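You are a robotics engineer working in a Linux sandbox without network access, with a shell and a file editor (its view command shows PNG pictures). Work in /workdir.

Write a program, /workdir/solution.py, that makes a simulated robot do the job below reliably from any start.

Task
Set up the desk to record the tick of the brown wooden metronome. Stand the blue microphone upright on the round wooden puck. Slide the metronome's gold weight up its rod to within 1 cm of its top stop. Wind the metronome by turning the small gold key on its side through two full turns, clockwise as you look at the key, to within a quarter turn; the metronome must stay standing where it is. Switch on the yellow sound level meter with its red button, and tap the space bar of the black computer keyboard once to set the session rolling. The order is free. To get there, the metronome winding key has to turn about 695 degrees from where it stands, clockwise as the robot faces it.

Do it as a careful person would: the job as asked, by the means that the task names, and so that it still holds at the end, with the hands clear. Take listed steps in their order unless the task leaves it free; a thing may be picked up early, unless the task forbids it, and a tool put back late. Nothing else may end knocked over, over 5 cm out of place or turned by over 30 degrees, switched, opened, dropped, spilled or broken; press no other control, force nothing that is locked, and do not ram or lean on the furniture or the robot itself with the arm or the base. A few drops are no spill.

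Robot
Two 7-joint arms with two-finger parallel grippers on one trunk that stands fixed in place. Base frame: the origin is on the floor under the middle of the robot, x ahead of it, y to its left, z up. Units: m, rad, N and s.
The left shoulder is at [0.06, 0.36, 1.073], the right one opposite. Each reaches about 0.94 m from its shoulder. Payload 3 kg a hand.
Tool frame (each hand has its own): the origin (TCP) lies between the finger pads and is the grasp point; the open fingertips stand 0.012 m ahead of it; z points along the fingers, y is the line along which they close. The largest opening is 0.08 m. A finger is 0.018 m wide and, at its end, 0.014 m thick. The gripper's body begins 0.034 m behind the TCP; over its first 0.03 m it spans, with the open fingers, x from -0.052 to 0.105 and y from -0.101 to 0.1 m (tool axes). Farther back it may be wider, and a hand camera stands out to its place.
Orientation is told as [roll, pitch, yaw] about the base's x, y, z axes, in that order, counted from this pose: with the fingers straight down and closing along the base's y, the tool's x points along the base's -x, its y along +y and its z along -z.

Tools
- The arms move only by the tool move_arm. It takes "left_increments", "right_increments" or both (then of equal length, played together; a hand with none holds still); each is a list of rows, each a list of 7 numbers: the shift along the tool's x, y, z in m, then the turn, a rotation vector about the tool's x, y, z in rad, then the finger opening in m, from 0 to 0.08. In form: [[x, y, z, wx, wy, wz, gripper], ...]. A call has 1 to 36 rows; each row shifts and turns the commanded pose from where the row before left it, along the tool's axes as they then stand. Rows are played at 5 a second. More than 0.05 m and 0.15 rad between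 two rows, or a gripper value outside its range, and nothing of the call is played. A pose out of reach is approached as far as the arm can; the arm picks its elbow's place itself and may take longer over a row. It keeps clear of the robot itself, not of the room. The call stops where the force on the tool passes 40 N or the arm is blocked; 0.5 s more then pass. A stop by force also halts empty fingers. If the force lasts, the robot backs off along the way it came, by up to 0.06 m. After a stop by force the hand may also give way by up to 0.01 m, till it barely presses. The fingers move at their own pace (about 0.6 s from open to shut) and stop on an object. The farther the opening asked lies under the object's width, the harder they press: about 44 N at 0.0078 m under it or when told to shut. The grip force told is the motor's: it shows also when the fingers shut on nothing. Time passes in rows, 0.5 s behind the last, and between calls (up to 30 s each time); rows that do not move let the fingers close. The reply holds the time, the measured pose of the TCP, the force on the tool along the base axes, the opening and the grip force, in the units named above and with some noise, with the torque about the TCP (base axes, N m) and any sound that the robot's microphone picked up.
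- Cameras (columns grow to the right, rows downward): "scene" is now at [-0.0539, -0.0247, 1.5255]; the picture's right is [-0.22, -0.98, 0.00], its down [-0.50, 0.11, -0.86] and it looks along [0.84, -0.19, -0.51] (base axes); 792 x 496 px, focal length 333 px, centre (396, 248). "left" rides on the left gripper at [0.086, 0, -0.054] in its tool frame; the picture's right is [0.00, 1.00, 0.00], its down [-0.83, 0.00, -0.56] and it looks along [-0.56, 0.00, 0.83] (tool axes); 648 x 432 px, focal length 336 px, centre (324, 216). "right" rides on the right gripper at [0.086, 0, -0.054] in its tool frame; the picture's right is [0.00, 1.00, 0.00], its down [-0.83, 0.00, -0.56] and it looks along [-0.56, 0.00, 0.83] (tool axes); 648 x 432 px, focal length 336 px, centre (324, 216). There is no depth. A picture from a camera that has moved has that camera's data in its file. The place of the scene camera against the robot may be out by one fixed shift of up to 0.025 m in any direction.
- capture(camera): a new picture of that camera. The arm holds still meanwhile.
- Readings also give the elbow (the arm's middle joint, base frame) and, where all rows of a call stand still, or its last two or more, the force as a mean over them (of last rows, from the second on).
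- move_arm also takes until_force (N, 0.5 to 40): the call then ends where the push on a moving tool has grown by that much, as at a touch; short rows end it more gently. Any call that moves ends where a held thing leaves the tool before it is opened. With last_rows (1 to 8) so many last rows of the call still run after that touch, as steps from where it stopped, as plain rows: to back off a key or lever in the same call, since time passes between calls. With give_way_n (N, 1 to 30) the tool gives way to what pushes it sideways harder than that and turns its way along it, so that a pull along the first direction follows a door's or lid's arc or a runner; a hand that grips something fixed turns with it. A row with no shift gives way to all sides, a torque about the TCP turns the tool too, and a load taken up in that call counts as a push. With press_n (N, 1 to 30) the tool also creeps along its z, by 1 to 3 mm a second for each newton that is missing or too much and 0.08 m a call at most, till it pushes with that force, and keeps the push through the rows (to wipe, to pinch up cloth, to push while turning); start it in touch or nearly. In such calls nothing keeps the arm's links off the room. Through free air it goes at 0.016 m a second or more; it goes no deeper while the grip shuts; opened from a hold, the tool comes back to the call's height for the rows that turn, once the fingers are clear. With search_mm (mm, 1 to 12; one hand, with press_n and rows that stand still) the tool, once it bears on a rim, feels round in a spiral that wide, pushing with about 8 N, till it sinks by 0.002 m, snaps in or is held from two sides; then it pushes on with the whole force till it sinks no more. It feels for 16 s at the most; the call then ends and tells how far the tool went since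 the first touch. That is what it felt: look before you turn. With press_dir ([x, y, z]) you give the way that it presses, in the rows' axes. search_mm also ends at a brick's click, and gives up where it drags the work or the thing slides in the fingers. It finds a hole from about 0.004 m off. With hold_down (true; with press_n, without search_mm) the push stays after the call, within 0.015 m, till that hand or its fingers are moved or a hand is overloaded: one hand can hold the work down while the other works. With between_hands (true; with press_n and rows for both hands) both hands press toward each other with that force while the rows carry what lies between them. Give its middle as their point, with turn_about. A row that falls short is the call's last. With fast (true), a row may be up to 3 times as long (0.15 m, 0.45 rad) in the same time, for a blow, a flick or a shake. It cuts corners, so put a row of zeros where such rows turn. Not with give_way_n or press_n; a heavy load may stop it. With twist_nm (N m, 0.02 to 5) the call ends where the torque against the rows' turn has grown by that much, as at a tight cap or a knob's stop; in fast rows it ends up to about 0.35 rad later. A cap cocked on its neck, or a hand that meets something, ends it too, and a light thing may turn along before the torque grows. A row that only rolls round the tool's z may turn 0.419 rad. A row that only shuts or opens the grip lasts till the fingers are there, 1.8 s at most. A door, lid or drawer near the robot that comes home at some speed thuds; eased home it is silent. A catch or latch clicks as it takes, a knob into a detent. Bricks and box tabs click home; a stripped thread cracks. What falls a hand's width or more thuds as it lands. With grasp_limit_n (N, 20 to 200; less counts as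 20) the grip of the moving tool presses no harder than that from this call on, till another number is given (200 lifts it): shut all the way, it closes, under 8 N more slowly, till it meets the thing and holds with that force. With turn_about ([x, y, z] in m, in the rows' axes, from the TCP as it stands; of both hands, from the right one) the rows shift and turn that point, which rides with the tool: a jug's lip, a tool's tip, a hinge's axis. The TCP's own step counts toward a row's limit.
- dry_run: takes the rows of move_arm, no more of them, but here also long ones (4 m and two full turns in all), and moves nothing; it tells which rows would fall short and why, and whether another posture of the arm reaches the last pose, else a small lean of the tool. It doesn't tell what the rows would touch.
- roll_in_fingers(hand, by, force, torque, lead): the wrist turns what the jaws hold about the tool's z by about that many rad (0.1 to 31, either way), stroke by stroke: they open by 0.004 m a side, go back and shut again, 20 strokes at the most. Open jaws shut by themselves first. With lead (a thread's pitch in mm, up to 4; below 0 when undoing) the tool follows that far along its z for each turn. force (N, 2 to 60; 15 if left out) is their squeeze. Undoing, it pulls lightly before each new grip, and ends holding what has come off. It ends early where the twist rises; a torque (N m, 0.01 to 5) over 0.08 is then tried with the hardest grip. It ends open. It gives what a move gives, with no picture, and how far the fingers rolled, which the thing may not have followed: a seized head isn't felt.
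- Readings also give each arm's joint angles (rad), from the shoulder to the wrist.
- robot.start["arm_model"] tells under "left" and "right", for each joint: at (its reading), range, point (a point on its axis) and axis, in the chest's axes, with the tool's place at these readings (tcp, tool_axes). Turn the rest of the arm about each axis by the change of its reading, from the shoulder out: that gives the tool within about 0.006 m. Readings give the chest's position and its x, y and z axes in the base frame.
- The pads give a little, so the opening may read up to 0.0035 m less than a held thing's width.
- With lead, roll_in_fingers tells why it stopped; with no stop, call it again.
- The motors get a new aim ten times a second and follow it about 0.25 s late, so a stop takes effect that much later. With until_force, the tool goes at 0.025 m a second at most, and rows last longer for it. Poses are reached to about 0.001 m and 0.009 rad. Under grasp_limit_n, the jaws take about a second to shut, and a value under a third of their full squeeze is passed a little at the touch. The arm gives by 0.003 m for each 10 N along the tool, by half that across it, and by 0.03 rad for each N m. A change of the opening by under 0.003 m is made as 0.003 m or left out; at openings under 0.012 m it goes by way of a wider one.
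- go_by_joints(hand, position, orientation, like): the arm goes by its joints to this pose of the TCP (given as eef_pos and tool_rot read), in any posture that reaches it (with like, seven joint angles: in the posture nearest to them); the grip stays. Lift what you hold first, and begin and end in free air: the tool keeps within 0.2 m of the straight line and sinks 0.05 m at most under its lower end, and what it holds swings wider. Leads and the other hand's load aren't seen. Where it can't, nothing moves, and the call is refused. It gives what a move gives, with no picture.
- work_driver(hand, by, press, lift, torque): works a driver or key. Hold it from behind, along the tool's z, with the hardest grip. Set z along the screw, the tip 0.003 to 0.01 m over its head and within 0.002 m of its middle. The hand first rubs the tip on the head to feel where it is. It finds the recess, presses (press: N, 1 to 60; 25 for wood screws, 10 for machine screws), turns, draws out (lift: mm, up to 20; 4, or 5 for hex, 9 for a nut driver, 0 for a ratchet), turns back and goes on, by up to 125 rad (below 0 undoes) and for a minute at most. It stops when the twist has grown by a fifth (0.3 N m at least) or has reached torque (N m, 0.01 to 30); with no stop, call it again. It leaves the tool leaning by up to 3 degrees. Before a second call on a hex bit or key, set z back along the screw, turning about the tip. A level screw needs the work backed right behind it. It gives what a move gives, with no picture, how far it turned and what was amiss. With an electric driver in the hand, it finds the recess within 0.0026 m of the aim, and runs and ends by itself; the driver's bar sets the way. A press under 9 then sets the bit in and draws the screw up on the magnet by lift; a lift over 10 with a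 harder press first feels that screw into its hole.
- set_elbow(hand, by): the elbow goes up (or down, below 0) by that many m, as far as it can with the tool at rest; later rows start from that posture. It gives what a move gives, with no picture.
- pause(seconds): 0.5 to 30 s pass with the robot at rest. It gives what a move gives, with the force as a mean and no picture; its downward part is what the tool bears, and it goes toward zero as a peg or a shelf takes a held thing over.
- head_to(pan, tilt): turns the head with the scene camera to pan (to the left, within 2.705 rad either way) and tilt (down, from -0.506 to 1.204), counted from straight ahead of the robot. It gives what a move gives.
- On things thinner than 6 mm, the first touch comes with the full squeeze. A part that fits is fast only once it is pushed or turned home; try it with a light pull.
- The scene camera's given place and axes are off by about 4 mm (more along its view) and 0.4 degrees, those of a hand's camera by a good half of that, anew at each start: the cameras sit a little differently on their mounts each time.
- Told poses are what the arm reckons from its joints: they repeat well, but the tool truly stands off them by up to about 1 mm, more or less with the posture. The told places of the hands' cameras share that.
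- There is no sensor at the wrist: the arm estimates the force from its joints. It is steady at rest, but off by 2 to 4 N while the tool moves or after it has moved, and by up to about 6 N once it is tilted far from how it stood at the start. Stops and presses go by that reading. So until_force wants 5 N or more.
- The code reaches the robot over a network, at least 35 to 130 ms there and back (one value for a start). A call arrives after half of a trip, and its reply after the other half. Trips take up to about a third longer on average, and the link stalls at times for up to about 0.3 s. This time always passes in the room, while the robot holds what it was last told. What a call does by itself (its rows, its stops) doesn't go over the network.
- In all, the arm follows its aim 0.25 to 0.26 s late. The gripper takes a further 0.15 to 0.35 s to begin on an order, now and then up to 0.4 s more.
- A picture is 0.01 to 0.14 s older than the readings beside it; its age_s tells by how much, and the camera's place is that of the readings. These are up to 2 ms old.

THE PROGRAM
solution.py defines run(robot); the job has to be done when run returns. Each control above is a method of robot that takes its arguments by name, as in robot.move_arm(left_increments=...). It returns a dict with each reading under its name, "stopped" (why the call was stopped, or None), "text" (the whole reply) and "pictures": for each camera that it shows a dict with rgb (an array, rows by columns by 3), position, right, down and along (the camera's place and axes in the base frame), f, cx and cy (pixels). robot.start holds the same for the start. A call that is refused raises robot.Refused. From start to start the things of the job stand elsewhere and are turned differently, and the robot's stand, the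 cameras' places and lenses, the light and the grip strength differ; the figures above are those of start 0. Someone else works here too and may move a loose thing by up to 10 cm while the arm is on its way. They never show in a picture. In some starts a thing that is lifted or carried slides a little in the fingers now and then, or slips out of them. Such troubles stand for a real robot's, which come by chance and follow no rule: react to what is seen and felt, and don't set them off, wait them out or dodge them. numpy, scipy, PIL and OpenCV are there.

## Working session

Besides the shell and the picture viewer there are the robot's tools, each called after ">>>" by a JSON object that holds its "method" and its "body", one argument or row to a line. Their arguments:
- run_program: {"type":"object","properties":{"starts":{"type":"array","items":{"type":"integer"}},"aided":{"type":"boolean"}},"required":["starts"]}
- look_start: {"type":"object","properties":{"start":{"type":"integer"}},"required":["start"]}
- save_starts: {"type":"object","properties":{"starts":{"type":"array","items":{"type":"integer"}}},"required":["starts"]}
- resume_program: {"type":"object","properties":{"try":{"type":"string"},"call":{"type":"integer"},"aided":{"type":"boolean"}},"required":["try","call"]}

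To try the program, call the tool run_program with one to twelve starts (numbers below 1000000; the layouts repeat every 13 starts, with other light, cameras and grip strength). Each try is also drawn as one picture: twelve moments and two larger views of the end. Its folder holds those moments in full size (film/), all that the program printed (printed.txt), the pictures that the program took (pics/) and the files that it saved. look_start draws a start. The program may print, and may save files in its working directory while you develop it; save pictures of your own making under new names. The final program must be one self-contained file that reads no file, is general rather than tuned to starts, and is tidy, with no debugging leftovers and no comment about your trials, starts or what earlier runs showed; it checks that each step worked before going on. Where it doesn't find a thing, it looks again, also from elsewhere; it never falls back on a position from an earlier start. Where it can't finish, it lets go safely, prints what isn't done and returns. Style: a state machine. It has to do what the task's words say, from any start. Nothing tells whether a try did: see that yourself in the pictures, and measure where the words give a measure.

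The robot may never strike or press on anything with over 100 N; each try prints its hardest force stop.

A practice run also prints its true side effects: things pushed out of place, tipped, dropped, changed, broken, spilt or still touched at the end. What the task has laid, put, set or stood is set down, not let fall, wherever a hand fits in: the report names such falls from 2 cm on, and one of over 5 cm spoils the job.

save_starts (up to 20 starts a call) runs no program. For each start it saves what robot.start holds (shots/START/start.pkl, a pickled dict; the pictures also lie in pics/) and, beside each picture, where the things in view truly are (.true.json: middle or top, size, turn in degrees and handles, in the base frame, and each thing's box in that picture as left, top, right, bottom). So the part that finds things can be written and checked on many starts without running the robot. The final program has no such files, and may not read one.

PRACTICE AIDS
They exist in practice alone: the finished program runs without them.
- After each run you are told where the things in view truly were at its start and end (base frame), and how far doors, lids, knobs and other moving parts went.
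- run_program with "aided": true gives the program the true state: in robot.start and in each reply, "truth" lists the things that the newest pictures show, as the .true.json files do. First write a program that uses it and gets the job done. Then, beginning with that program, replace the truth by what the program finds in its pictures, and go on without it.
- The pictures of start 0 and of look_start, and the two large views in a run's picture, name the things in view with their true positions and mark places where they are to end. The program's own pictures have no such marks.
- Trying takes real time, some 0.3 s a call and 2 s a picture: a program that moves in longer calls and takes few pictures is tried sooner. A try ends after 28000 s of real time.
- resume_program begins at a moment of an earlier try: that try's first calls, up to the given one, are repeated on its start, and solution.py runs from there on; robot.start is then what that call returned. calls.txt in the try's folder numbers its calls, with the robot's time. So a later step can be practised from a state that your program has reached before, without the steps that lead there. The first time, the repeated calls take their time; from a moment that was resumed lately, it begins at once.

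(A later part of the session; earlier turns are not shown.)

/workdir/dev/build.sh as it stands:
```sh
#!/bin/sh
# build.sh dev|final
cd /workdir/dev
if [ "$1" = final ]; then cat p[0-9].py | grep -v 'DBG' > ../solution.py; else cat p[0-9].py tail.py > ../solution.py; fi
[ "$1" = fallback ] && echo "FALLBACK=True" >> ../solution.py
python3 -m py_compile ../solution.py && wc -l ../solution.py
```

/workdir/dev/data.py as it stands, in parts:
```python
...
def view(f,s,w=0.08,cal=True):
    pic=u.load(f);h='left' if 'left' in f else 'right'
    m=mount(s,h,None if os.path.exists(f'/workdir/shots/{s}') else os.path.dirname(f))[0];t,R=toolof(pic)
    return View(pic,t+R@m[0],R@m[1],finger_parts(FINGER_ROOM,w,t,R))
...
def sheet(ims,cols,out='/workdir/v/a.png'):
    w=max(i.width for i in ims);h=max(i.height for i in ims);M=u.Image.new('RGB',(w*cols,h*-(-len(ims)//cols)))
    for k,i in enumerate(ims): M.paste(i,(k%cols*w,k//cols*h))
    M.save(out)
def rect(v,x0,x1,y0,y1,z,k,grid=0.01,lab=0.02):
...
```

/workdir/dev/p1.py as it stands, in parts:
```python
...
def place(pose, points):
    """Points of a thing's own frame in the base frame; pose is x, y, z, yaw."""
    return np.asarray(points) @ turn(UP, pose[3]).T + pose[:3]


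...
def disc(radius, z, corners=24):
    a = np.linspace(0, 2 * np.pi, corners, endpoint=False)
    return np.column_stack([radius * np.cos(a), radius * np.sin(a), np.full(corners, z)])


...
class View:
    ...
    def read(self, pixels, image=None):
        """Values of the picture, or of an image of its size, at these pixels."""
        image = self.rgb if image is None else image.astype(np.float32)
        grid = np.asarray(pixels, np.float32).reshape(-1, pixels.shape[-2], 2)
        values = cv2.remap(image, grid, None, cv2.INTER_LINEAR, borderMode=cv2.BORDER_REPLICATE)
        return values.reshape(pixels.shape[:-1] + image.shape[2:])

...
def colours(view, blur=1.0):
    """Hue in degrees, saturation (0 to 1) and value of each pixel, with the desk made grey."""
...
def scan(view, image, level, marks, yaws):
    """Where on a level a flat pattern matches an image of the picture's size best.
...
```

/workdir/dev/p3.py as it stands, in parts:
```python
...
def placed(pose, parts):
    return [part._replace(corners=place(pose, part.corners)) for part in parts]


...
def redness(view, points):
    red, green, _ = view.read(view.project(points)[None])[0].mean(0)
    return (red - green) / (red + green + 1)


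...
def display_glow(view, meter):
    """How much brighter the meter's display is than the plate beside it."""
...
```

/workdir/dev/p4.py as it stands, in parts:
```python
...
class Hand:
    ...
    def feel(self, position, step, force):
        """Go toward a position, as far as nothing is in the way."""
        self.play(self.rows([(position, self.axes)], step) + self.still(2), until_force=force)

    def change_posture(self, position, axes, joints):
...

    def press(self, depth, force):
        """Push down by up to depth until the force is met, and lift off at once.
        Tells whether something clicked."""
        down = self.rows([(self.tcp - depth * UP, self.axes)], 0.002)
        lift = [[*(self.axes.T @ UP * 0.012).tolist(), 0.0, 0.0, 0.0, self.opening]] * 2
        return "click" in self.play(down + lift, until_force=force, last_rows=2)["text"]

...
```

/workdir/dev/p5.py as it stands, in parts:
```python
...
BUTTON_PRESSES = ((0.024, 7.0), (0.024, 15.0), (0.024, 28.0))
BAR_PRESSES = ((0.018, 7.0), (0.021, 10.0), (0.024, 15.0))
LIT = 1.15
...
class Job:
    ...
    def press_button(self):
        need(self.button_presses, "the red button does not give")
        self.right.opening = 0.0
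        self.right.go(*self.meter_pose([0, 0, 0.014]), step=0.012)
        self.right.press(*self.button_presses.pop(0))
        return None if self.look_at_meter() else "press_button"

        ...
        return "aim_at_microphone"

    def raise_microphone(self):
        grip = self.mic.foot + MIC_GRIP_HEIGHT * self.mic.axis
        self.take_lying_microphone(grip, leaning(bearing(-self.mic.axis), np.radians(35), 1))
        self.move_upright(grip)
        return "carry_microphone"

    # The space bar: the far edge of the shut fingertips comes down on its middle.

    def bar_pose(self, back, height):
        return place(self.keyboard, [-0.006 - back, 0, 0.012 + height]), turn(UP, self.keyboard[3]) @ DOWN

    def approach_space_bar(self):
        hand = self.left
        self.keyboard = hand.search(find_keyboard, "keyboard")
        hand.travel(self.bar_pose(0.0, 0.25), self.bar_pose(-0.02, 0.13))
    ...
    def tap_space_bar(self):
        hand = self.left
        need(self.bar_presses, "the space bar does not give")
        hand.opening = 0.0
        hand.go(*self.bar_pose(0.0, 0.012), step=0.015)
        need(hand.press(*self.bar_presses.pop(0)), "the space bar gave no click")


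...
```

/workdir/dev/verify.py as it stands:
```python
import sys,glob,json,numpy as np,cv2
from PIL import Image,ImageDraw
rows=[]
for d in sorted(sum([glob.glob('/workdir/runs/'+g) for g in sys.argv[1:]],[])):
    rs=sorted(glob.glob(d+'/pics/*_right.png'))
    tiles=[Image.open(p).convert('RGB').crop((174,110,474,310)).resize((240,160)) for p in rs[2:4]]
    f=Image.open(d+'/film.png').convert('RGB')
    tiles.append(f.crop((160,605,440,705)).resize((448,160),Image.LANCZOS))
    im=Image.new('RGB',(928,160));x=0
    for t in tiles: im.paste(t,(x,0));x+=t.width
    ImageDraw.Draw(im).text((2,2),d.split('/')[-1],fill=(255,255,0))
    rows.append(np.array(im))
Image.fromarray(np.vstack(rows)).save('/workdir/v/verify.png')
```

```bash
cd /workdir/dev && python3 - <<'EOF'
s=open('p5.py').read()
s=s.replace("BAR_PRESSES = ((0.018, 7.0), (0.021, 10.0), (0.024, 15.0))","BAR_PRESSES = ((0.0172, 7.0), (0.020, 10.0), (0.023, 15.0))")
s=s.replace("self.right.press(*self.button_presses.pop(0))","self.right.press(*self.button_presses.pop(0), step=0.002)")
s=s.replace("hand.press(*self.bar_presses.pop(0))","hand.press(*self.bar_presses.pop(0), step=0.0007)")
s=s.replace("# The space bar: the far edge of the shut fingertips comes down on its middle.","# The space bar: the far edge of the shut fingertips comes down slowly on its middle.")
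open('p5.py','w').write(s)
s=open('p4.py').read()
s=s.replace("def press(self, depth, force):","def press(self, depth, force, step):").replace("self.axes)], 0.002)\n        lift","self.axes)], step)\n        lift")
open('p4.py','w').write(s)
EOF
./build.sh final; diff ../final_v2.py.txt ../solution.py; cp ../solution.py ../final_v3.py.txt; python3 -m pyflakes ../solution.py 2>&1 | head; awk 'length>120' ../solution.py | wc -l; python3 verify.py '024_*'
```

```text
1249 ../solution.py
826c826
<     def press(self, depth, force):
---
>     def press(self, depth, force, step):
829c829
<         down = self.rows([(self.tcp - depth * UP, self.axes)], 0.002)
---
>         down = self.rows([(self.tcp - depth * UP, self.axes)], step)
862c862
< BAR_PRESSES = ((0.018, 7.0), (0.021, 10.0), (0.024, 15.0))
---
> BAR_PRESSES = ((0.0172, 7.0), (0.020, 10.0), (0.023, 15.0))
978c978
<         self.right.press(*self.button_presses.pop(0))
---
>         self.right.press(*self.button_presses.pop(0), step=0.002)
1227c1227
<     # The space bar: the far edge of the shut fingertips comes down on its middle.
---
>     # The space bar: the far edge of the shut fingertips comes down slowly on its middle.
1245c1245
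<         need(hand.press(*self.bar_presses.pop(0)), "the space bar gave no click")
---
>         need(hand.press(*self.bar_presses.pop(0), step=0.0007), "the space bar gave no click")
python3.13: No module named pyflakes
0
```

>>> {"method": "run_program", "body": {
  "starts": [1301,1302,1303,1304,1305,1306,1307]
}}

```text
start 1301: the program ran to its end; ended at 241 s after 123 calls; force stops 0; side effects: none; picture: runs/028_start1301/film.png
truly, at the start (base frame, m): ribbon microphone middle [0.896, 0.307, 0.835], turned 137.0 degrees; record rest puck middle [0.898, 0.084, 0.77], turned 72.0 degrees; metronome weight middle [0.75, -0.23, 0.902], slid to 0.04 (shut 0.0, open 0.075); metronome winding key middle [0.679, -0.28, 0.79], turned to 25.0 degrees (shut 0.0, open 360.0); level meter power button middle [0.882, -0.09, 0.791], slid to -0.0 (shut 0.0, open 0.003); space bar middle [0.688, 0.18, 0.784], slid to -0.0 (shut 0.0, open 0.004); pop filter middle [0.619, 0.753, 1.114], turned to 0.0 degrees (shut 0.0, open 50.0); vocal microphone middle [0.701, 0.775, 1.1], turned -90.0 degrees; left shield wing middle [0.591, 0.956, 1.044], turned to 0.0 degrees (shut 0.0, open 45.0); metronome rod middle [0.75, -0.23, 0.877], turned to 0.0 degrees (shut 0.0, open 22.0); piano volume knob middle [0.348, 0.851, 0.741], turned to 135.0 degrees (shut 0.0, open 270.0); metronome middle [0.75, -0.269, 0.86], turned 180.0 degrees; c eight piano key middle [0.317, 0.842, 0.724], slid to -0.0 (shut 0.0, open 0.01)
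truly, at the end (base frame, m): ribbon microphone middle [0.903, 0.082, 0.856], turned 123.0 degrees; record rest puck middle [0.898, 0.084, 0.77], turned 72.0 degrees; metronome weight middle [0.749, -0.226, 0.933], slid to 0.0716 (shut 0.0, open 0.075); metronome winding key middle [0.68, -0.28, 0.79], turned to 727.8 degrees (shut 0.0, open 360.0); level meter power button middle [0.882, -0.09, 0.791], slid to -0.0 (shut 0.0, open 0.003); space bar middle [0.688, 0.18, 0.784], slid to -0.0 (shut 0.0, open 0.004); metronome rod middle [0.749, -0.227, 0.877], turned to -0.0 degrees (shut 0.0, open 22.0); control key middle [0.689, 0.297, 0.784], slid to -0.0 (shut 0.0, open 0.004); system key middle [0.689, 0.274, 0.784], slid to -0.0 (shut 0.0, open 0.004); alt key middle [0.689, 0.251, 0.784], slid to -0.0 (shut 0.0, open 0.004); shift key middle [0.708, 0.288, 0.784], slid to -0.0 (shut 0.0, open 0.004); z key middle [0.707, 0.257, 0.784], slid to -0.0 (shut 0.0, open 0.004); x key middle [0.707, 0.239, 0.784], slid to -0.0 (shut 0.0, open 0.004); caps key middle [0.727, 0.292, 0.784], slid to -0.0 (shut 0.0, open 0.004); metronome middle [0.75, -0.266, 0.86], turned -178.0 degrees; a key middle [0.726, 0.266, 0.784], slid to -0.0 (shut 0.0, open 0.004)
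truly, parts that move: metronome weight slides from 0 (shut) to 75 (open) mm: 40 at the start, 40 to 72.1 on the way, 71.6 at the end; metronome winding key turns from 0 (shut) to 360 (open) degrees: 25 at the start, 24.1 to 727.8 on the way, 727.8 at the end; level meter power button slides from 0 (shut) to 3 (open) mm: -0 at the start, -0 to -0 on the way, -0 at the end; space bar slides from 0 (shut) to 4 (open) mm: -0 at the start, -0 to -0 on the way, -0 at the end; pop filter turns from 0 (shut) to 50 (open) degrees: 0 at the start, 0 to 0 on the way, 0 at the end; left shield wing turns from 0 (shut) to 45 (open) degrees: 0 at the start, 0 to 0 on the way, 0 at the end; metronome rod turns from 0 (shut) to 22 (open) degrees: 0 at the start, -0.1 to 0 on the way, -0 at the end; piano volume knob turns from 0 (shut) to 270 (open) degrees: 135 at the start, 135 to 135 on the way, 135 at the end
The desk is set up.

start 1302: the program ran to its end; ended at 246 s after 126 calls; force stops 0; side effects: none; picture: runs/028_start1302/film.png
truly, at the start (base frame, m): ribbon microphone middle [0.74, 0.408, 0.835], turned 83.0 degrees; record rest puck middle [0.87, 0.08, 0.77], turned -90.0 degrees; metronome weight middle [0.75, -0.23, 0.902], slid to 0.04 (shut 0.0, open 0.075); metronome winding key middle [0.679, -0.28, 0.79], turned to 25.0 degrees (shut 0.0, open 360.0); level meter power button middle [0.882, -0.09, 0.791], slid to -0.0 (shut 0.0, open 0.003); space bar middle [0.688, 0.18, 0.784], slid to -0.0 (shut 0.0, open 0.004); alt key middle [0.689, 0.25, 0.784], slid to -0.0 (shut 0.0, open 0.004); c key middle [0.707, 0.22, 0.784], slid to -0.0 (shut 0.0, open 0.004); v key middle [0.707, 0.201, 0.784], slid to -0.0 (shut 0.0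, open 0.004); x key middle [0.707, 0.238, 0.784], slid to -0.0 (shut 0.0, open 0.004); system key middle [0.689, 0.274, 0.784], slid to -0.0 (shut 0.0, open 0.004); b key middle [0.706, 0.182, 0.784], slid to -0.0 (shut 0.0, open 0.004); z key middle [0.707, 0.257, 0.784], slid to -0.0 (shut 0.0, open 0.004); n key middle [0.706, 0.164, 0.784], slid to -0.0 (shut 0.0, open 0.004); f key middle [0.726, 0.21, 0.784], slid to -0.0 (shut 0.0, open 0.004); d key middle [0.726, 0.229, 0.784], slid to -0.0 (shut 0.0, open 0.004)
truly, at the end (base frame, m): ribbon microphone middle [0.871, 0.081, 0.856], turned 60.0 degrees; record rest puck middle [0.87, 0.08, 0.77], turned -90.0 degrees; metronome weight middle [0.75, -0.226, 0.934], slid to 0.0724 (shut 0.0, open 0.075); metronome winding key middle [0.681, -0.28, 0.79], turned to 728.2 degrees (shut 0.0, open 360.0); level meter power button middle [0.882, -0.09, 0.791], slid to -0.0 (shut 0.0, open 0.003); space bar middle [0.688, 0.18, 0.784], slid to -0.0 (shut 0.0, open 0.004); metronome rod middle [0.75, -0.227, 0.877], turned to -0.0 degrees (shut 0.0, open 22.0); control key middle [0.689, 0.297, 0.784], slid to -0.0 (shut 0.0, open 0.004); system key middle [0.689, 0.274, 0.784], slid to -0.0 (shut 0.0, open 0.004); alt key middle [0.689, 0.25, 0.784], slid to -0.0 (shut 0.0, open 0.004); shift key middle [0.708, 0.288, 0.784], slid to -0.0 (shut 0.0, open 0.004); z key middle [0.707, 0.257, 0.784], slid to -0.0 (shut 0.0, open 0.004); x key middle [0.707, 0.238, 0.784], slid to -0.0 (shut 0.0, open 0.004); caps key middle [0.727, 0.292, 0.784], slid to -0.0 (shut 0.0, open 0.004); metronome middle [0.752, -0.266, 0.86], turned -178.0 degrees; a key middle [0.726, 0.266, 0.784], slid to -0.0 (shut 0.0, open 0.004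)
truly, parts that move: metronome weight slides from 0 (shut) to 75 (open) mm: 40 at the start, 40 to 72.8 on the way, 72.4 at the end; metronome winding key turns from 0 (shut) to 360 (open) degrees: 25 at the start, 25 to 728.2 on the way, 728.2 at the end; level meter power button slides from 0 (shut) to 3 (open) mm: -0 at the start, -0 to -0 on the way, -0 at the end; space bar slides from 0 (shut) to 4 (open) mm: -0 at the start, -0 to -0 on the way, -0 at the end; alt key slides from 0 (shut) to 4 (open) mm: -0 at the start, -0 to -0 on the way, -0 at the end; c key slides from 0 (shut) to 4 (open) mm: -0 at the start, -0 to -0 on the way, -0 at the end; v key slides from 0 (shut) to 4 (open) mm: -0 at the start, -0 to -0 on the way, -0 at the end; x key slides from 0 (shut) to 4 (open) mm: -0 at the start, -0 to -0 on the way, -0 at the end
The desk is set up.

start 1303: the program ran to its end; ended at 239 s after 122 calls; force stops 0; side effects: none; picture: runs/028_start1303/film.png
truly, at the start (base frame, m): ribbon microphone middle [0.893, 0.325, 0.835], turned 82.0 degrees; record rest puck middle [0.87, 0.08, 0.77], turned -90.0 degrees; metronome weight middle [0.75, -0.23, 0.902], slid to 0.04 (shut 0.0, open 0.075); metronome winding key middle [0.679, -0.28, 0.79], turned to 25.0 degrees (shut 0.0, open 360.0); level meter power button middle [0.882, -0.09, 0.791], slid to -0.0 (shut 0.0, open 0.003); space bar middle [0.688, 0.18, 0.784], slid to -0.0 (shut 0.0, open 0.004); metronome rod middle [0.75, -0.23, 0.877], turned to 0.0 degrees (shut 0.0, open 22.0); metronome middle [0.75, -0.269, 0.86], turned 180.0 degrees; alt key middle [0.689, 0.25, 0.784], slid to -0.0 (shut 0.0, open 0.004); b key middle [0.706, 0.182, 0.784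], slid to -0.0 (shut 0.0, open 0.004); v key middle [0.707, 0.201, 0.784], slid to -0.0 (shut 0.0, open 0.004); n key middle [0.706, 0.164, 0.784], slid to -0.0 (shut 0.0, open 0.004); c key middle [0.707, 0.22, 0.784], slid to -0.0 (shut 0.0, open 0.004); right alt key middle [0.687, 0.11, 0.784], slid to -0.0 (shut 0.0, open 0.004); m key middle [0.706, 0.145, 0.784], slid to -0.0 (shut 0.0, open 0.004); x key middle [0.707, 0.238, 0.784], slid to -0.0 (shut 0.0, open 0.004)
truly, at the end (base frame, m): ribbon microphone middle [0.869, 0.082, 0.856], turned 66.0 degrees; record rest puck middle [0.87, 0.08, 0.77], turned -90.0 degrees; metronome weight middle [0.748, -0.226, 0.933], slid to 0.0711 (shut 0.0, open 0.075); metronome winding key middle [0.679, -0.28, 0.79], turned to 728.6 degrees (shut 0.0, open 360.0); level meter power button middle [0.881, -0.09, 0.791], slid to -0.0 (shut 0.0, open 0.003); space bar middle [0.688, 0.18, 0.784], slid to -0.0 (shut 0.0, open 0.004); metronome rod middle [0.748, -0.227, 0.877], turned to -0.0 degrees (shut 0.0, open 22.0); control key middle [0.689, 0.297, 0.784], slid to -0.0 (shut 0.0, open 0.004); system key middle [0.689, 0.274, 0.784], slid to -0.0 (shut 0.0, open 0.004); alt key middle [0.689, 0.25, 0.784], slid to -0.0 (shut 0.0, open 0.004); shift key middle [0.708, 0.288, 0.784], slid to -0.0 (shut 0.0, open 0.004); z key middle [0.707, 0.257, 0.784], slid to -0.0 (shut 0.0, open 0.004); x key middle [0.707, 0.238, 0.784], slid to -0.0 (shut 0.0, open 0.004); caps key middle [0.727, 0.292, 0.784], slid to -0.0 (shut 0.0, open 0.004); metronome middle [0.749, -0.266, 0.86], turned -177.0 degrees; a key middle [0.726, 0.266, 0.784], slid to -0.0 (shut 0.0, open 0.004)
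truly, parts that move: metronome weight slides from 0 (shut) to 75 (open) mm: 40 at the start, 40 to 71.3 on the way, 71.1 at the end; metronome winding key turns from 0 (shut) to 360 (open) degrees: 25 at the start, 24.5 to 728.6 on the way, 728.6 at the end; level meter power button slides from 0 (shut) to 3 (open) mm: -0 at the start, -0 to -0 on the way, -0 at the end; space bar slides from 0 (shut) to 4 (open) mm: -0 at the start, -0 to -0 on the way, -0 at the end; metronome rod turns from 0 (shut) to 22 (open) degrees: 0 at the start, -0.1 to 0.1 on the way, -0 at the end; alt key slides from 0 (shut) to 4 (open) mm: -0 at the start, -0 to -0 on the way, -0 at the end; b key slides from 0 (shut) to 4 (open) mm: -0 at the start, -0 to -0 on the way, -0 at the end; v key slides from 0 (shut) to 4 (open) mm: -0 at the start, -0 to -0 on the way, -0 at the end
The desk is set up.

start 1304: the program ran to its end; ended at 244 s after 122 calls; force stops 0; side effects: none; picture: runs/028_start1304/film.png
truly, at the start (base frame, m): ribbon microphone middle [0.793, 0.218, 0.835], turned -168.0 degrees; record rest puck middle [0.77, 0.08, 0.77], turned -90.0 degrees; metronome weight middle [0.65, -0.23, 0.902], slid to 0.04 (shut 0.0, open 0.075); metronome winding key middle [0.579, -0.28, 0.79], turned to 25.0 degrees (shut 0.0, open 360.0); level meter power button middle [0.782, -0.09, 0.791], slid to -0.0 (shut 0.0, open 0.003); space bar middle [0.588, 0.18, 0.784], slid to -0.0 (shut 0.0, open 0.004); metronome rod middle [0.65, -0.23, 0.877], turned to 0.0 degrees (shut 0.0, open 22.0); metronome middle [0.65, -0.269, 0.86], turned 180.0 degrees; v key middle [0.607, 0.201, 0.784], slid to -0.0 (shut 0.0, open 0.004); b key middle [0.606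, 0.182, 0.784], slid to -0.0 (shut 0.0, open 0.004); c key middle [0.607, 0.22, 0.784], slid to -0.0 (shut 0.0, open 0.004); n key middle [0.606, 0.164, 0.784], slid to -0.0 (shut 0.0, open 0.004); alt key middle [0.589, 0.25, 0.784], slid to -0.0 (shut 0.0, open 0.004); x key middle [0.607, 0.239, 0.784], slid to -0.0 (shut 0.0, open 0.004); g key middle [0.625, 0.192, 0.784], slid to -0.0 (shut 0.0, open 0.004); m key middle [0.606, 0.145, 0.784], slid to -0.0 (shut 0.0, open 0.004)
truly, at the end (base frame, m): ribbon microphone middle [0.771, 0.081, 0.855], turned -178.0 degrees; record rest puck middle [0.77, 0.08, 0.77], turned -90.0 degrees; metronome weight middle [0.651, -0.227, 0.935], slid to 0.0728 (shut 0.0, open 0.075); metronome winding key middle [0.581, -0.279, 0.79], turned to 729.2 degrees (shut 0.0, open 360.0); level meter power button middle [0.782, -0.09, 0.791], slid to -0.0 (shut 0.0, open 0.003); space bar middle [0.588, 0.18, 0.784], slid to -0.0 (shut 0.0, open 0.004); metronome rod middle [0.651, -0.228, 0.877], turned to -0.0 degrees (shut 0.0, open 22.0); metronome middle [0.651, -0.267, 0.86], turned -179.0 degrees; control key middle [0.589, 0.297, 0.784], slid to -0.0 (shut 0.0, open 0.004); system key middle [0.589, 0.274, 0.784], slid to -0.0 (shut 0.0, open 0.004); shift key middle [0.608, 0.288, 0.784], slid to -0.0 (shut 0.0, open 0.004); alt key middle [0.589, 0.25, 0.784], slid to -0.0 (shut 0.0, open 0.004); caps key middle [0.627, 0.292, 0.784], slid to -0.0 (shut 0.0, open 0.004); z key middle [0.607, 0.257, 0.784], slid to -0.0 (shut 0.0, open 0.004); a key middle [0.626, 0.266, 0.784], slid to -0.0 (shut 0.0, open 0.004); tab key middle [0.645, 0.294, 0.784], slid to -0.0 (shut 0.0, open 0.004)
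truly, parts that move: metronome weight slides from 0 (shut) to 75 (open) mm: 40 at the start, 39.9 to 73.1 on the way, 72.8 at the end; metronome winding key turns from 0 (shut) to 360 (open) degrees: 25 at the start, 24.5 to 729.2 on the way, 729.2 at the end; level meter power button slides from 0 (shut) to 3 (open) mm: -0 at the start, -0 to -0 on the way, -0 at the end; space bar slides from 0 (shut) to 4 (open) mm: -0 at the start, -0 to -0 on the way, -0 at the end; metronome rod turns from 0 (shut) to 22 (open) degrees: 0 at the start, -0.1 to 0.3 on the way, -0 at the end; v key slides from 0 (shut) to 4 (open) mm: -0 at the start, -0 to -0 on the way, -0 at the end; b key slides from 0 (shut) to 4 (open) mm: -0 at the start, -0 to -0 on the way, -0 at the end; c key slides from 0 (shut) to 4 (open) mm: -0 at the start, -0 to -0 on the way, -0 at the end
The desk is set up.

start 1305: the program ran to its end; ended at 316 s after 157 calls; force stops 0; side effects: none; picture: runs/028_start1305/film.png
truly, at the start (base frame, m): ribbon microphone middle [0.771, 0.17, 0.835], turned -4.0 degrees; record rest puck middle [0.783, 0.032, 0.77], turned 92.0 degrees; metronome weight middle [0.65, -0.23, 0.902], slid to 0.04 (shut 0.0, open 0.075); metronome winding key middle [0.579, -0.28, 0.79], turned to 25.0 degrees (shut 0.0, open 360.0); level meter power button middle [0.782, -0.09, 0.791], slid to -0.0 (shut 0.0, open 0.003); space bar middle [0.588, 0.18, 0.784], slid to -0.0 (shut 0.0, open 0.004); metronome rod middle [0.65, -0.23, 0.877], turned to 0.0 degrees (shut 0.0, open 22.0); metronome middle [0.65, -0.269, 0.86], turned 180.0 degrees; g key middle [0.625, 0.192, 0.784], slid to -0.0 (shut 0.0, open 0.004); h key middle [0.625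, 0.173, 0.784], slid to -0.0 (shut 0.0, open 0.004); y key middle [0.644, 0.177, 0.784], slid to -0.0 (shut 0.0, open 0.004); t key middle [0.644, 0.196, 0.784], slid to -0.0 (shut 0.0, open 0.004); b key middle [0.606, 0.183, 0.784], slid to -0.0 (shut 0.0, open 0.004); f key middle [0.625, 0.21, 0.784], slid to -0.0 (shut 0.0, open 0.004); v key middle [0.607, 0.201, 0.784], slid to -0.0 (shut 0.0, open 0.004); n key middle [0.606, 0.164, 0.784], slid to -0.0 (shut 0.0, open 0.004)
truly, at the end (base frame, m): ribbon microphone middle [0.785, 0.033, 0.856], turned -12.0 degrees; record rest puck middle [0.783, 0.032, 0.77], turned 92.0 degrees; metronome weight middle [0.646, -0.227, 0.934], slid to 0.072 (shut 0.0, open 0.075); metronome winding key middle [0.578, -0.282, 0.79], turned to 730.4 degrees (shut 0.0, open 360.0); level meter power button middle [0.782, -0.09, 0.791], slid to -0.0 (shut 0.0, open 0.003); space bar middle [0.588, 0.18, 0.784], slid to -0.0 (shut 0.0, open 0.004); metronome rod middle [0.646, -0.228, 0.877], turned to -0.0 degrees (shut 0.0, open 22.0); metronome middle [0.648, -0.267, 0.86], turned -177.0 degrees; control key middle [0.589, 0.297, 0.784], slid to -0.0 (shut 0.0, open 0.004); system key middle [0.589, 0.274, 0.784], slid to -0.0 (shut 0.0, open 0.004); shift key middle [0.608, 0.288, 0.784], slid to -0.0 (shut 0.0, open 0.004); alt key middle [0.589, 0.251, 0.784], slid to -0.0 (shut 0.0, open 0.004); caps key middle [0.627, 0.292, 0.784], slid to -0.0 (shut 0.0, open 0.004); z key middle [0.607, 0.257, 0.784], slid to -0.0 (shut 0.0, open 0.004); a key middle [0.626, 0.266, 0.784], slid to -0.0 (shut 0.0, open 0.004); tab key middle [0.645, 0.294, 0.784], slid to -0.0 (shut 0.0, open 0.004)
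truly, parts that move: metronome weight slides from 0 (shut) to 75 (open) mm: 40 at the start, 40 to 72.4 on the way, 72 at the end; metronome winding key turns from 0 (shut) to 360 (open) degrees: 25 at the start, 25 to 730.4 on the way, 730.4 at the end; level meter power button slides from 0 (shut) to 3 (open) mm: -0 at the start, -0 to -0 on the way, -0 at the end; space bar slides from 0 (shut) to 4 (open) mm: -0 at the start, -0 to -0 on the way, -0 at the end; metronome rod turns from 0 (shut) to 22 (open) degrees: 0 at the start, -0.2 to 0.3 on the way, -0 at the end; g key slides from 0 (shut) to 4 (open) mm: -0 at the start, -0 to -0 on the way, -0 at the end; h key slides from 0 (shut) to 4 (open) mm: -0 at the start, -0 to -0 on the way, -0 at the end; y key slides from 0 (shut) to 4 (open) mm: -0 at the start, -0 to -0 on the way, -0 at the end
Setback in standing the microphone on the puck: the left hand was stopped in row 5 (left hand): the held thing left the tool; the commanded pose is now the measured one
Setback in standing the microphone on the puck: the held microphone is out of sight
The desk is set up.

start 1306: the program ran to its end; ended at 289 s after 144 calls; force stops 0; side effects: none; picture: runs/028_start1306/film.png
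truly, at the start (base frame, m): ribbon microphone middle [0.781, 0.218, 0.835], turned -123.0 degrees; record rest puck middle [0.77, 0.08, 0.77], turned -90.0 degrees; metronome weight middle [0.65, -0.23, 0.902], slid to 0.04 (shut 0.0, open 0.075); metronome winding key middle [0.579, -0.28, 0.79], turned to 25.0 degrees (shut 0.0, open 360.0); level meter power button middle [0.782, -0.09, 0.791], slid to -0.0 (shut 0.0, open 0.003); space bar middle [0.588, 0.18, 0.784], slid to -0.0 (shut 0.0, open 0.004); v key middle [0.607, 0.201, 0.784], slid to -0.0 (shut 0.0, open 0.004); b key middle [0.606, 0.182, 0.784], slid to -0.0 (shut 0.0, open 0.004); g key middle [0.625, 0.192, 0.784], slid to -0.0 (shut 0.0, open 0.004); f key middle [0.626, 0.21, 0.784], slid to -0.0 (shut 0.0, open 0.004); h key middle [0.625, 0.173, 0.784], slid to -0.0 (shut 0.0, open 0.004); c key middle [0.607, 0.22, 0.784], slid to -0.0 (shut 0.0, open 0.004); n key middle [0.606, 0.164, 0.784], slid to -0.0 (shut 0.0, open 0.004); t key middle [0.644, 0.196, 0.784], slid to -0.0 (shut 0.0, open 0.004); y key middle [0.644, 0.177, 0.784], slid to -0.0 (shut 0.0, open 0.004); d key middle [0.626, 0.229, 0.784], slid to -0.0 (shut 0.0, open 0.004)
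truly, at the end (base frame, m): ribbon microphone middle [0.77, 0.081, 0.856], turned -133.0 degrees; record rest puck middle [0.77, 0.08, 0.77], turned -90.0 degrees; metronome weight middle [0.644, -0.229, 0.932], slid to 0.0706 (shut 0.0, open 0.075); metronome winding key middle [0.578, -0.286, 0.79], turned to 728.1 degrees (shut 0.0, open 360.0); level meter power button middle [0.782, -0.09, 0.791], slid to -0.0 (shut 0.0, open 0.003); space bar middle [0.588, 0.18, 0.784], slid to -0.0 (shut 0.0, open 0.004); metronome rod middle [0.644, -0.23, 0.877], turned to 0.2 degrees (shut 0.0, open 22.0); metronome middle [0.648, -0.269, 0.86], turned -175.0 degrees; control key middle [0.589, 0.297, 0.784], slid to -0.0 (shut 0.0, open 0.004); system key middle [0.589, 0.274, 0.784], slid to -0.0 (shut 0.0, open 0.004); shift key middle [0.608, 0.288, 0.784], slid to -0.0 (shut 0.0, open 0.004); alt key middle [0.589, 0.25, 0.784], slid to -0.0 (shut 0.0, open 0.004); caps key middle [0.627, 0.292, 0.784], slid to -0.0 (shut 0.0, open 0.004); z key middle [0.607, 0.257, 0.784], slid to -0.0 (shut 0.0, open 0.004); a key middle [0.626, 0.266, 0.784], slid to -0.0 (shut 0.0, open 0.004); tab key middle [0.645, 0.294, 0.784], slid to -0.0 (shut 0.0, open 0.004)
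truly, parts that move: metronome weight slides from 0 (shut) to 75 (open) mm: 40 at the start, 40 to 70.9 on the way, 70.6 at the end; metronome winding key turns from 0 (shut) to 360 (open) degrees: 25 at the start, 24.2 to 728.1 on the way, 728.1 at the end; level meter power button slides from 0 (shut) to 3 (open) mm: -0 at the start, -0 to -0 on the way, -0 at the end; space bar slides from 0 (shut) to 4 (open) mm: -0 at the start, -0 to -0 on the way, -0 at the end; v key slides from 0 (shut) to 4 (open) mm: -0 at the start, -0 to -0 on the way, -0 at the end; b key slides from 0 (shut) to 4 (open) mm: -0 at the start, -0 to -0 on the way, -0 at the end; g key slides from 0 (shut) to 4 (open) mm: -0 at the start, -0 to -0 on the way, -0 at the end; f key slides from 0 (shut) to 4 (open) mm: -0 at the start, -0 to -0 on the way, -0 at the end
Setback in switching on the level meter: the level meter is out of sight
Setback in switching on the level meter: the level meter is out of sight
Setback in switching on the level meter: the level meter is out of sight
Not done: switching on the level meter

start 1307: the program ran to its end; ended at 243 s after 124 calls; force stops 0; side effects: none; picture: runs/028_start1307/film.png
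truly, at the start (base frame, m): ribbon microphone middle [0.79, 0.388, 0.835], turned 78.0 degrees; record rest puck middle [0.77, 0.08, 0.77], turned -90.0 degrees; metronome weight middle [0.65, -0.23, 0.902], slid to 0.04 (shut 0.0, open 0.075); metronome winding key middle [0.579, -0.28, 0.79], turned to 25.0 degrees (shut 0.0, open 360.0); level meter power button middle [0.782, -0.09, 0.791], slid to -0.0 (shut 0.0, open 0.003); space bar middle [0.588, 0.18, 0.784], slid to -0.0 (shut 0.0, open 0.004); metronome rod middle [0.65, -0.23, 0.877], turned to 0.0 degrees (shut 0.0, open 22.0); b key middle [0.606, 0.183, 0.784], slid to -0.0 (shut 0.0, open 0.004); g key middle [0.625, 0.192, 0.784], slid to -0.0 (shut 0.0, open 0.004); h key middle [0.625, 0.173, 0.784], slid to -0.0 (shut 0.0, open 0.004); v key middle [0.607, 0.201, 0.784], slid to -0.0 (shut 0.0, open 0.004); n key middle [0.606, 0.164, 0.784], slid to -0.0 (shut 0.0, open 0.004); f key middle [0.625, 0.21, 0.784], slid to -0.0 (shut 0.0, open 0.004); y key middle [0.644, 0.177, 0.784], slid to -0.0 (shut 0.0, open 0.004); j key middle [0.625, 0.154, 0.784], slid to -0.0 (shut 0.0, open 0.004); t key middle [0.644, 0.196, 0.784], slid to -0.0 (shut 0.0, open 0.004)
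truly, at the end (base frame, m): ribbon microphone middle [0.771, 0.081, 0.855], turned 55.0 degrees; record rest puck middle [0.77, 0.08, 0.77], turned -90.0 degrees; metronome weight middle [0.648, -0.226, 0.933], slid to 0.0709 (shut 0.0, open 0.075); metronome winding key middle [0.581, -0.28, 0.79], turned to 729.3 degrees (shut 0.0, open 360.0); level meter power button middle [0.782, -0.09, 0.791], slid to -0.0 (shut 0.0, open 0.003); space bar middle [0.588, 0.18, 0.784], slid to -0.0 (shut 0.0, open 0.004); metronome rod middle [0.648, -0.227, 0.877], turned to 0.0 degrees (shut 0.0, open 22.0); metronome middle [0.651, -0.266, 0.86], turned -177.0 degrees; control key middle [0.589, 0.297, 0.784], slid to -0.0 (shut 0.0, open 0.004); system key middle [0.589, 0.274, 0.784], slid to -0.0 (shut 0.0, open 0.004); shift key middle [0.608, 0.288, 0.784], slid to -0.0 (shut 0.0, open 0.004); alt key middle [0.589, 0.251, 0.784], slid to -0.0 (shut 0.0, open 0.004); caps key middle [0.627, 0.292, 0.784], slid to -0.0 (shut 0.0, open 0.004); z key middle [0.607, 0.257, 0.784], slid to -0.0 (shut 0.0, open 0.004); a key middle [0.626, 0.266, 0.784], slid to -0.0 (shut 0.0, open 0.004); tab key middle [0.645, 0.294, 0.784], slid to -0.0 (shut 0.0, open 0.004)
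truly, parts that move: metronome weight slides from 0 (shut) to 75 (open) mm: 40 at the start, 40 to 71.2 on the way, 70.9 at the end; metronome winding key turns from 0 (shut) to 360 (open) degrees: 25 at the start, 25 to 729.3 on the way, 729.3 at the end; level meter power button slides from 0 (shut) to 3 (open) mm: -0 at the start, -0 to -0 on the way, -0 at the end; space bar slides from 0 (shut) to 4 (open) mm: -0 at the start, -0 to -0 on the way, -0 at the end; metronome rod turns from 0 (shut) to 22 (open) degrees: 0 at the start, -0.4 to 0.3 on the way, 0 at the end; b key slides from 0 (shut) to 4 (open) mm: -0 at the start, -0 to -0 on the way, -0 at the end; g key slides from 0 (shut) to 4 (open) mm: -0 at the start, -0 to -0 on the way, -0 at the end; h key slides from 0 (shut) to 4 (open) mm: -0 at the start, -0 to -0 on the way, -0 at the end
The desk is set up.
```

```bash
cd /workdir; cmp solution.py final_v3.py.txt && echo same; ls runs/028_start1306/pics/*right.png | head -8 | xargs -n1 basename; head -24 runs/028_start1306/calls.txt | tr '\n' ';'; echo; cat dev/data.py dev/ev.py; python3 - <<'EOF'
import glob,numpy as np
from PIL import Image
rs=sorted(glob.glob('/workdir/runs/028_start1306/pics/*_right.png'))[:6]
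ims=[np.array(Image.open(p).convert('RGB').resize((432,288))) for p in rs]
Image.fromarray(np.vstack([np.hstack(ims[:3]),np.hstack(ims[3:])])).save('/workdir/v/m1306.png')
EOF
```

```text
same
000_right.png
003_right.png
010_right.png
015_right.png
017_right.png
024_right.png
029_right.png
036_right.png
1 2.4 s move_arm;2 4.0 s move_arm;3 4.1 s capture;4 8.2 s move_arm;5 11.6 s move_arm;6 14.2 s move_arm;7 15.4 s move_arm;8 15.5 s capture;9 17.5 s move_arm;10 24.5 s move_arm;11 26.1 s move_arm;12 26.2 s capture;13 29.2 s move_arm;14 29.2 s capture;15 33.4 s move_arm;16 36.8 s move_arm;17 39.4 s move_arm;18 40.6 s move_arm;19 40.7 s capture;20 42.6 s move_arm;21 49.6 s move_arm;22 51.4 s move_arm;23 51.5 s capture;24 55.7 s move_arm;
import sys;sys.path.insert(0,'/workdir/dev')
import pickle,json,glob,os,u,numpy as np
exec(''.join(open(f).read() for f in sorted(glob.glob('/workdir/dev/p[0-9].py'))))
DBG={}
CA=frame([-0.5624,0,0.8269],[0,1,0]);CAMP=np.array([0.0855,0,-0.0538])
def toolof(pic):
    R=np.c_[pic['right'],pic['down'],pic['along']]@CA.T
    return pic['position']-R@CAMP,R
MC='/workdir/dev/mounts.pkl';MOUNT=pickle.load(open(MC,'rb')) if os.path.exists(MC) else {}
def mount(s,h,d=None):
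    if (s,h) not in MOUNT:
        pic=u.load((d or f'/workdir/shots/{s}/pics')+f'/000_{h}.png');MOUNT[s,h]=measure_mount(pic,CAMP,CA,0.0799)
        pickle.dump(MOUNT,open(MC,'wb'))
    return MOUNT[s,h]
def view(f,s,w=0.08,cal=True):
    pic=u.load(f);h='left' if 'left' in f else 'right'
    m=mount(s,h,None if os.path.exists(f'/workdir/shots/{s}') else os.path.dirname(f))[0];t,R=toolof(pic)
    return View(pic,t+R@m[0],R@m[1],finger_parts(FINGER_ROOM,w,t,R))
def runviews(d):
    rec=pickle.load(open(d+'/views.pkl','rb'));fs=[f for f in sorted(glob.glob(d+'/pics/*.png')) if '/000_' not in f and 'scene' not in f]
    for r,f in zip(rec,fs[-len(rec):] if len(fs)>len(rec)+1 else fs):
        r['file']=f;r['T']={t['name']:t for t in r['truth'] or []}
        r['view']=lambda r=r:View(u.load(r['file']),r['eye'],r['axes'],finger_parts(FINGER_ROOM,r['width'],r['tcp'],r['tool'])+[Part(*p) for p in r['hidden']])
    return rec
def shot(s,h,cal=True): return view(f'/workdir/shots/{s}/pics/000_{h}.png',s,cal=cal)
def truth(s):
    T={}
    for k in (s%13,s%13+13,s%13+26):
      for f in glob.glob(f'/workdir/shots/{k}/pics/*.true.json'):
        for t in json.load(open(f))['things']: T[t['name']]=t
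    T['M']=np.array(T['metronome winding key']['pivot'])+[0.06,0,-0.03];T['M']=np.r_[T['M'],0]
    return T
def draw(v,parts,k=2,crop=None):
    im=cv2.resize(np.uint8(255*(v.rgb/255)**.8),None,fx=k,fy=k,interpolation=cv2.INTER_CUBIC)
    if parts:
        o=Outline(v,parts,2);px=o.pixels(parts)
        for p,h in zip(px,o.hits(parts)): cv2.circle(im,tuple(np.int32((p+.5)*k)),1,(0,255,0) if h else (255,0,255),-1)
        if crop and len(px):
            a=np.maximum(np.int32((px.min(0)-crop)*k),0);b=np.int32((px.max(0)+crop)*k);im=im[a[1]:b[1],a[0]:b[0]]
    return u.Image.fromarray(im)
def sheet(ims,cols,out='/workdir/v/a.png'):
    w=max(i.width for i in ims);h=max(i.height for i in ims);M=u.Image.new('RGB',(w*cols,h*-(-len(ims)//cols)))
    for k,i in enumerate(ims): M.paste(i,(k%cols*w,k//cols*h))
    M.save(out)
def rect(v,x0,x1,y0,y1,z,k,grid=0.01,lab=0.02):
    xs=np.arange(x1,x0,-1e-3/k);ys=np.arange(y1,y0,-1e-3/k);G=np.stack(np.broadcast_arrays(xs[:,None],ys[None],z),-1)
    im=u.Image.fromarray(np.uint8(255*(v.read(v.project(G))/255).clip(0,1)**.7));d=u.ImageDraw.Draw(im)
    if grid:
      for x in np.arange(np.ceil(x0/grid),x1/grid)*grid:
        for y in np.arange(np.ceil(y0/grid),y1/grid)*grid:
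            a,b=(y1-y)*1e3*k,(x1-x)*1e3*k;d.point([(a,b),(a+1,b),(a,b+1),(a+1,b+1)],fill=(0,255,255))
      for x in np.arange(np.ceil(x0/lab),x1/lab)*lab: d.text((0,(x1-x)*1e3*k-5),f'{x:.2f}',fill=(0,255,255))
      for y in np.arange(np.ceil(y0/lab),y1/lab)*lab: d.text(((y1-y)*1e3*k-10,0),f'{y:.2f}',fill=(0,255,255))
    return im
from data import *
import sys,time
src=open('tail.py').read();exec(src[src.index('def _flat'):src.index('def _wrapf')])
def cases(name,runs):
    for d in runs:
        rec=runviews(d);T={}
        for i,r in enumerate(rec):
            T.update(r['T'])
            for n,a,res in r['finds']:
                if n==name:
                    a=[Microphone(*x) if isinstance(x,tuple) and len(x)==2 else x for x in a]
                    v=r['view']()
                    if n=='find_key': v=[rec[i-1]['view'](),v] if r['state']=='measure_key' else [v]
                    yield d,r,dict(T),v,a,res
if __name__=='__main__':
    name=sys.argv[1];runs=sorted(x for p in sys.argv[2:] for x in glob.glob('/workdir/runs/'+p) if os.path.exists(x+'/views.pkl'))
    for d,r,T,v,a,res in cases(name,runs):
        globals()['_T']=T;DBG.clear();t0=time.time();out=globals()[name](v,*a);t=_true(name,a)
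        if t is None: t=res if not (isinstance(res,tuple) and 'micro' in name) else Microphone(*res)
        e=None if out is None or t is None else (_flat(name,out)-_flat(name,t))*1e3
        if e is not None and name=='find_key': e[-1]=np.degrees(wrap(e[-1]/1e3,np.pi))
        print(d[14:],r['file'][-13:-4],r['state'][:12],'None' if out is None else e if e is None else e.round(1),{k:np.round(x,2).tolist() for k,x in DBG.items()},round(time.time()-t0,1))
```

View /workdir/v/m1306.png

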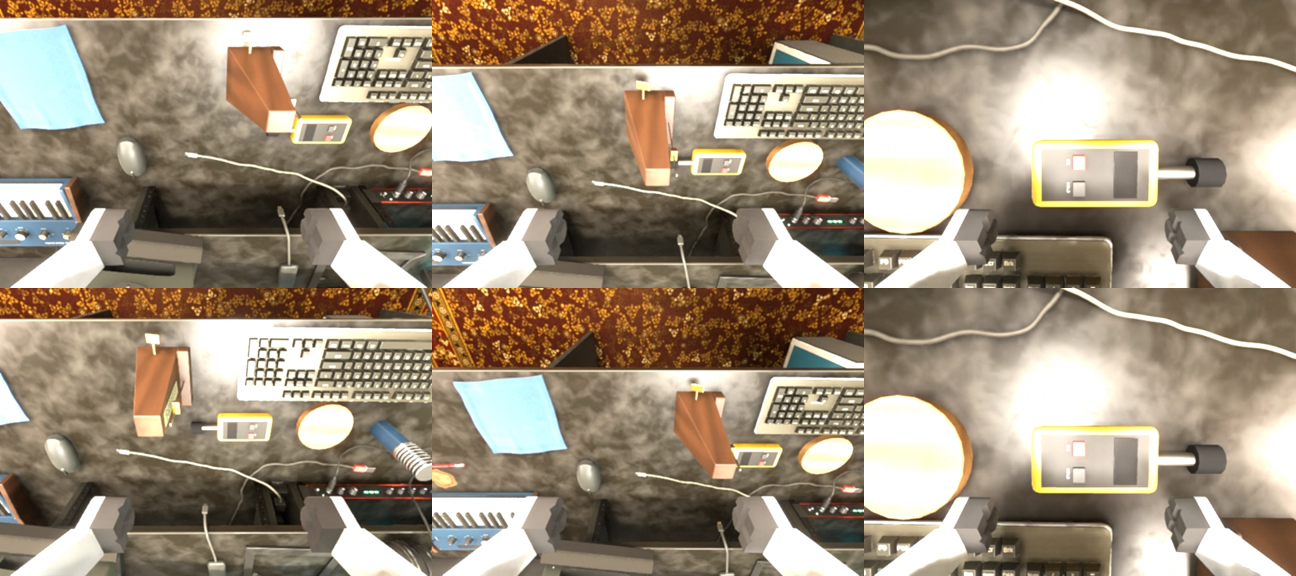

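```bash
cd /workdir/dev && cat > t30.py <<'EOF'
from data import *
import sys
def probe(view):
    hue, saturation, value = colours(view, 0.7)
    yellow = (hue > 35) & (hue < 70) & (saturation > 0.35) & (value > 70)
    rim = yellow | (view.rgb[..., :2].min(2) > 200)
    pose, score = scan(view, rim, DESK + BUTTON_HEIGHT - 0.005, METER_RIM, np.radians(np.arange(0, 180, 4)))
    pose[2] = DESK + BUTTON_HEIGHT
    opposite = np.append(place(pose, (-0.024, -0.028, 0)), pose[3] + np.pi)
    rs=[redness(view, place(p, disc(0.003, 0))) for p in (pose,opposite)]
    pose = max(pose, opposite, key=lambda p: redness(view, place(p, disc(0.003, 0))))
    pose, share = fit([view], lambda v:placed(v, (METER_PLATE, METER_BUTTON)), pose, (0.003, 0.003, 0.001, 0.05), (5, 3, 2))
    red = redness(view, place(pose, disc(0.003, 0))) - redness(view, place(pose, disc(0.003, 0) - 0.024 * X))
    return pose.round(3),round(score,2),np.round(rs,3),round(share,2),round(red,3),round(display_glow(view,pose),2)
d='/workdir/runs/028_start1306/pics/'
ims=[]
for n in ('003','010','015','017','024','029','036'):
    v=view(d+n+'_right.png',1306);print(n,*probe(v))
    ims.append(rect(v,0.72,0.82,-0.17,-0.04,0.794,2.4,grid=0))
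sheet(ims,4)
EOF
python3 t30.py
```

```text
003 [ 0.78  -0.092  0.794 -0.007] 0.75 [0.074 0.033] 0.67 0.045 0.64
010 [ 0.758 -0.121  0.793  3.141] 0.6 [0.    0.035] 0.53 0.006 1.06
015 [ 0.756 -0.121  0.794  3.131] 0.65 [0.003 0.03 ] 0.45 0.002 1.05
017 [ 0.782 -0.092  0.794  0.001] 0.6 [0.113 0.036] 0.73 0.089 0.65
024 [ 0.757 -0.121  0.793  3.13 ] 0.56 [0.    0.032] 0.58 0.002 1.07
029 [ 0.781 -0.091  0.794  0.069] 0.56 [0.09  0.035] 0.62 0.066 0.65
036 [ 0.758 -0.121  0.793  3.141] 0.56 [0.    0.033] 0.5 0.002 1.05
```

View /workdir/v/a.png

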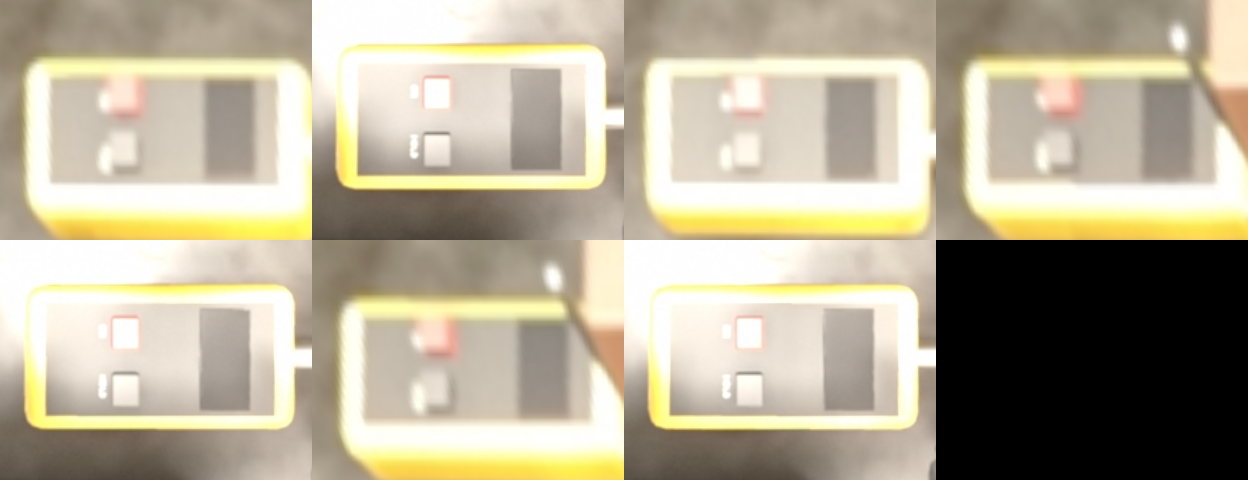

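>>> {"method": "save_starts", "body": {
  "starts": [2000,2001,2002,2003,2004,2005,2006,2007,2008,2009,2010,2011,2012,2013,2014,2015,2016,2017,2018,2019]
}}

```text
shots/2000: start.pkl, pics/000_scene.true.json, pics/000_right.true.json, pics/000_left.true.json
shots/2001: start.pkl, pics/000_scene.true.json, pics/000_right.true.json, pics/000_left.true.json
shots/2002: start.pkl, pics/000_scene.true.json, pics/000_right.true.json, pics/000_left.true.json
shots/2003: start.pkl, pics/000_scene.true.json, pics/000_right.true.json, pics/000_left.true.json
shots/2004: start.pkl, pics/000_scene.true.json, pics/000_right.true.json, pics/000_left.true.json
shots/2005: start.pkl, pics/000_scene.true.json, pics/000_right.true.json, pics/000_left.true.json
shots/2006: start.pkl, pics/000_scene.true.json, pics/000_right.true.json, pics/000_left.true.json
shots/2007: start.pkl, pics/000_scene.true.json, pics/000_right.true.json, pics/000_left.true.json
shots/2008: start.pkl, pics/000_scene.true.json, pics/000_right.true.json, pics/000_left.true.json
shots/2009: start.pkl, pics/000_scene.true.json, pics/000_right.true.json, pics/000_left.true.json
shots/2010: start.pkl, pics/000_scene.true.json, pics/000_right.true.json, pics/000_left.true.json
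shots/2011: start.pkl, pics/000_scene.true.json, pics/000_right.true.json, pics/000_left.true.json
shots/2012: start.pkl, pics/000_scene.true.json, pics/000_right.true.json, pics/000_left.true.json
shots/2013: start.pkl, pics/000_scene.true.json, pics/000_right.true.json, pics/000_left.true.json
shots/2014: start.pkl, pics/000_scene.true.json, pics/000_right.true.json, pics/000_left.true.json
shots/2015: start.pkl, pics/000_scene.true.json, pics/000_right.true.json, pics/000_left.true.json
shots/2016: start.pkl, pics/000_scene.true.json, pics/000_right.true.json, pics/000_left.true.json
shots/2017: start.pkl, pics/000_scene.true.json, pics/000_right.true.json, pics/000_left.true.json
shots/2018: start.pkl, pics/000_scene.true.json, pics/000_right.true.json, pics/000_left.true.json
shots/2019: start.pkl, pics/000_scene.true.json, pics/000_right.true.json, pics/000_left.true.json
```

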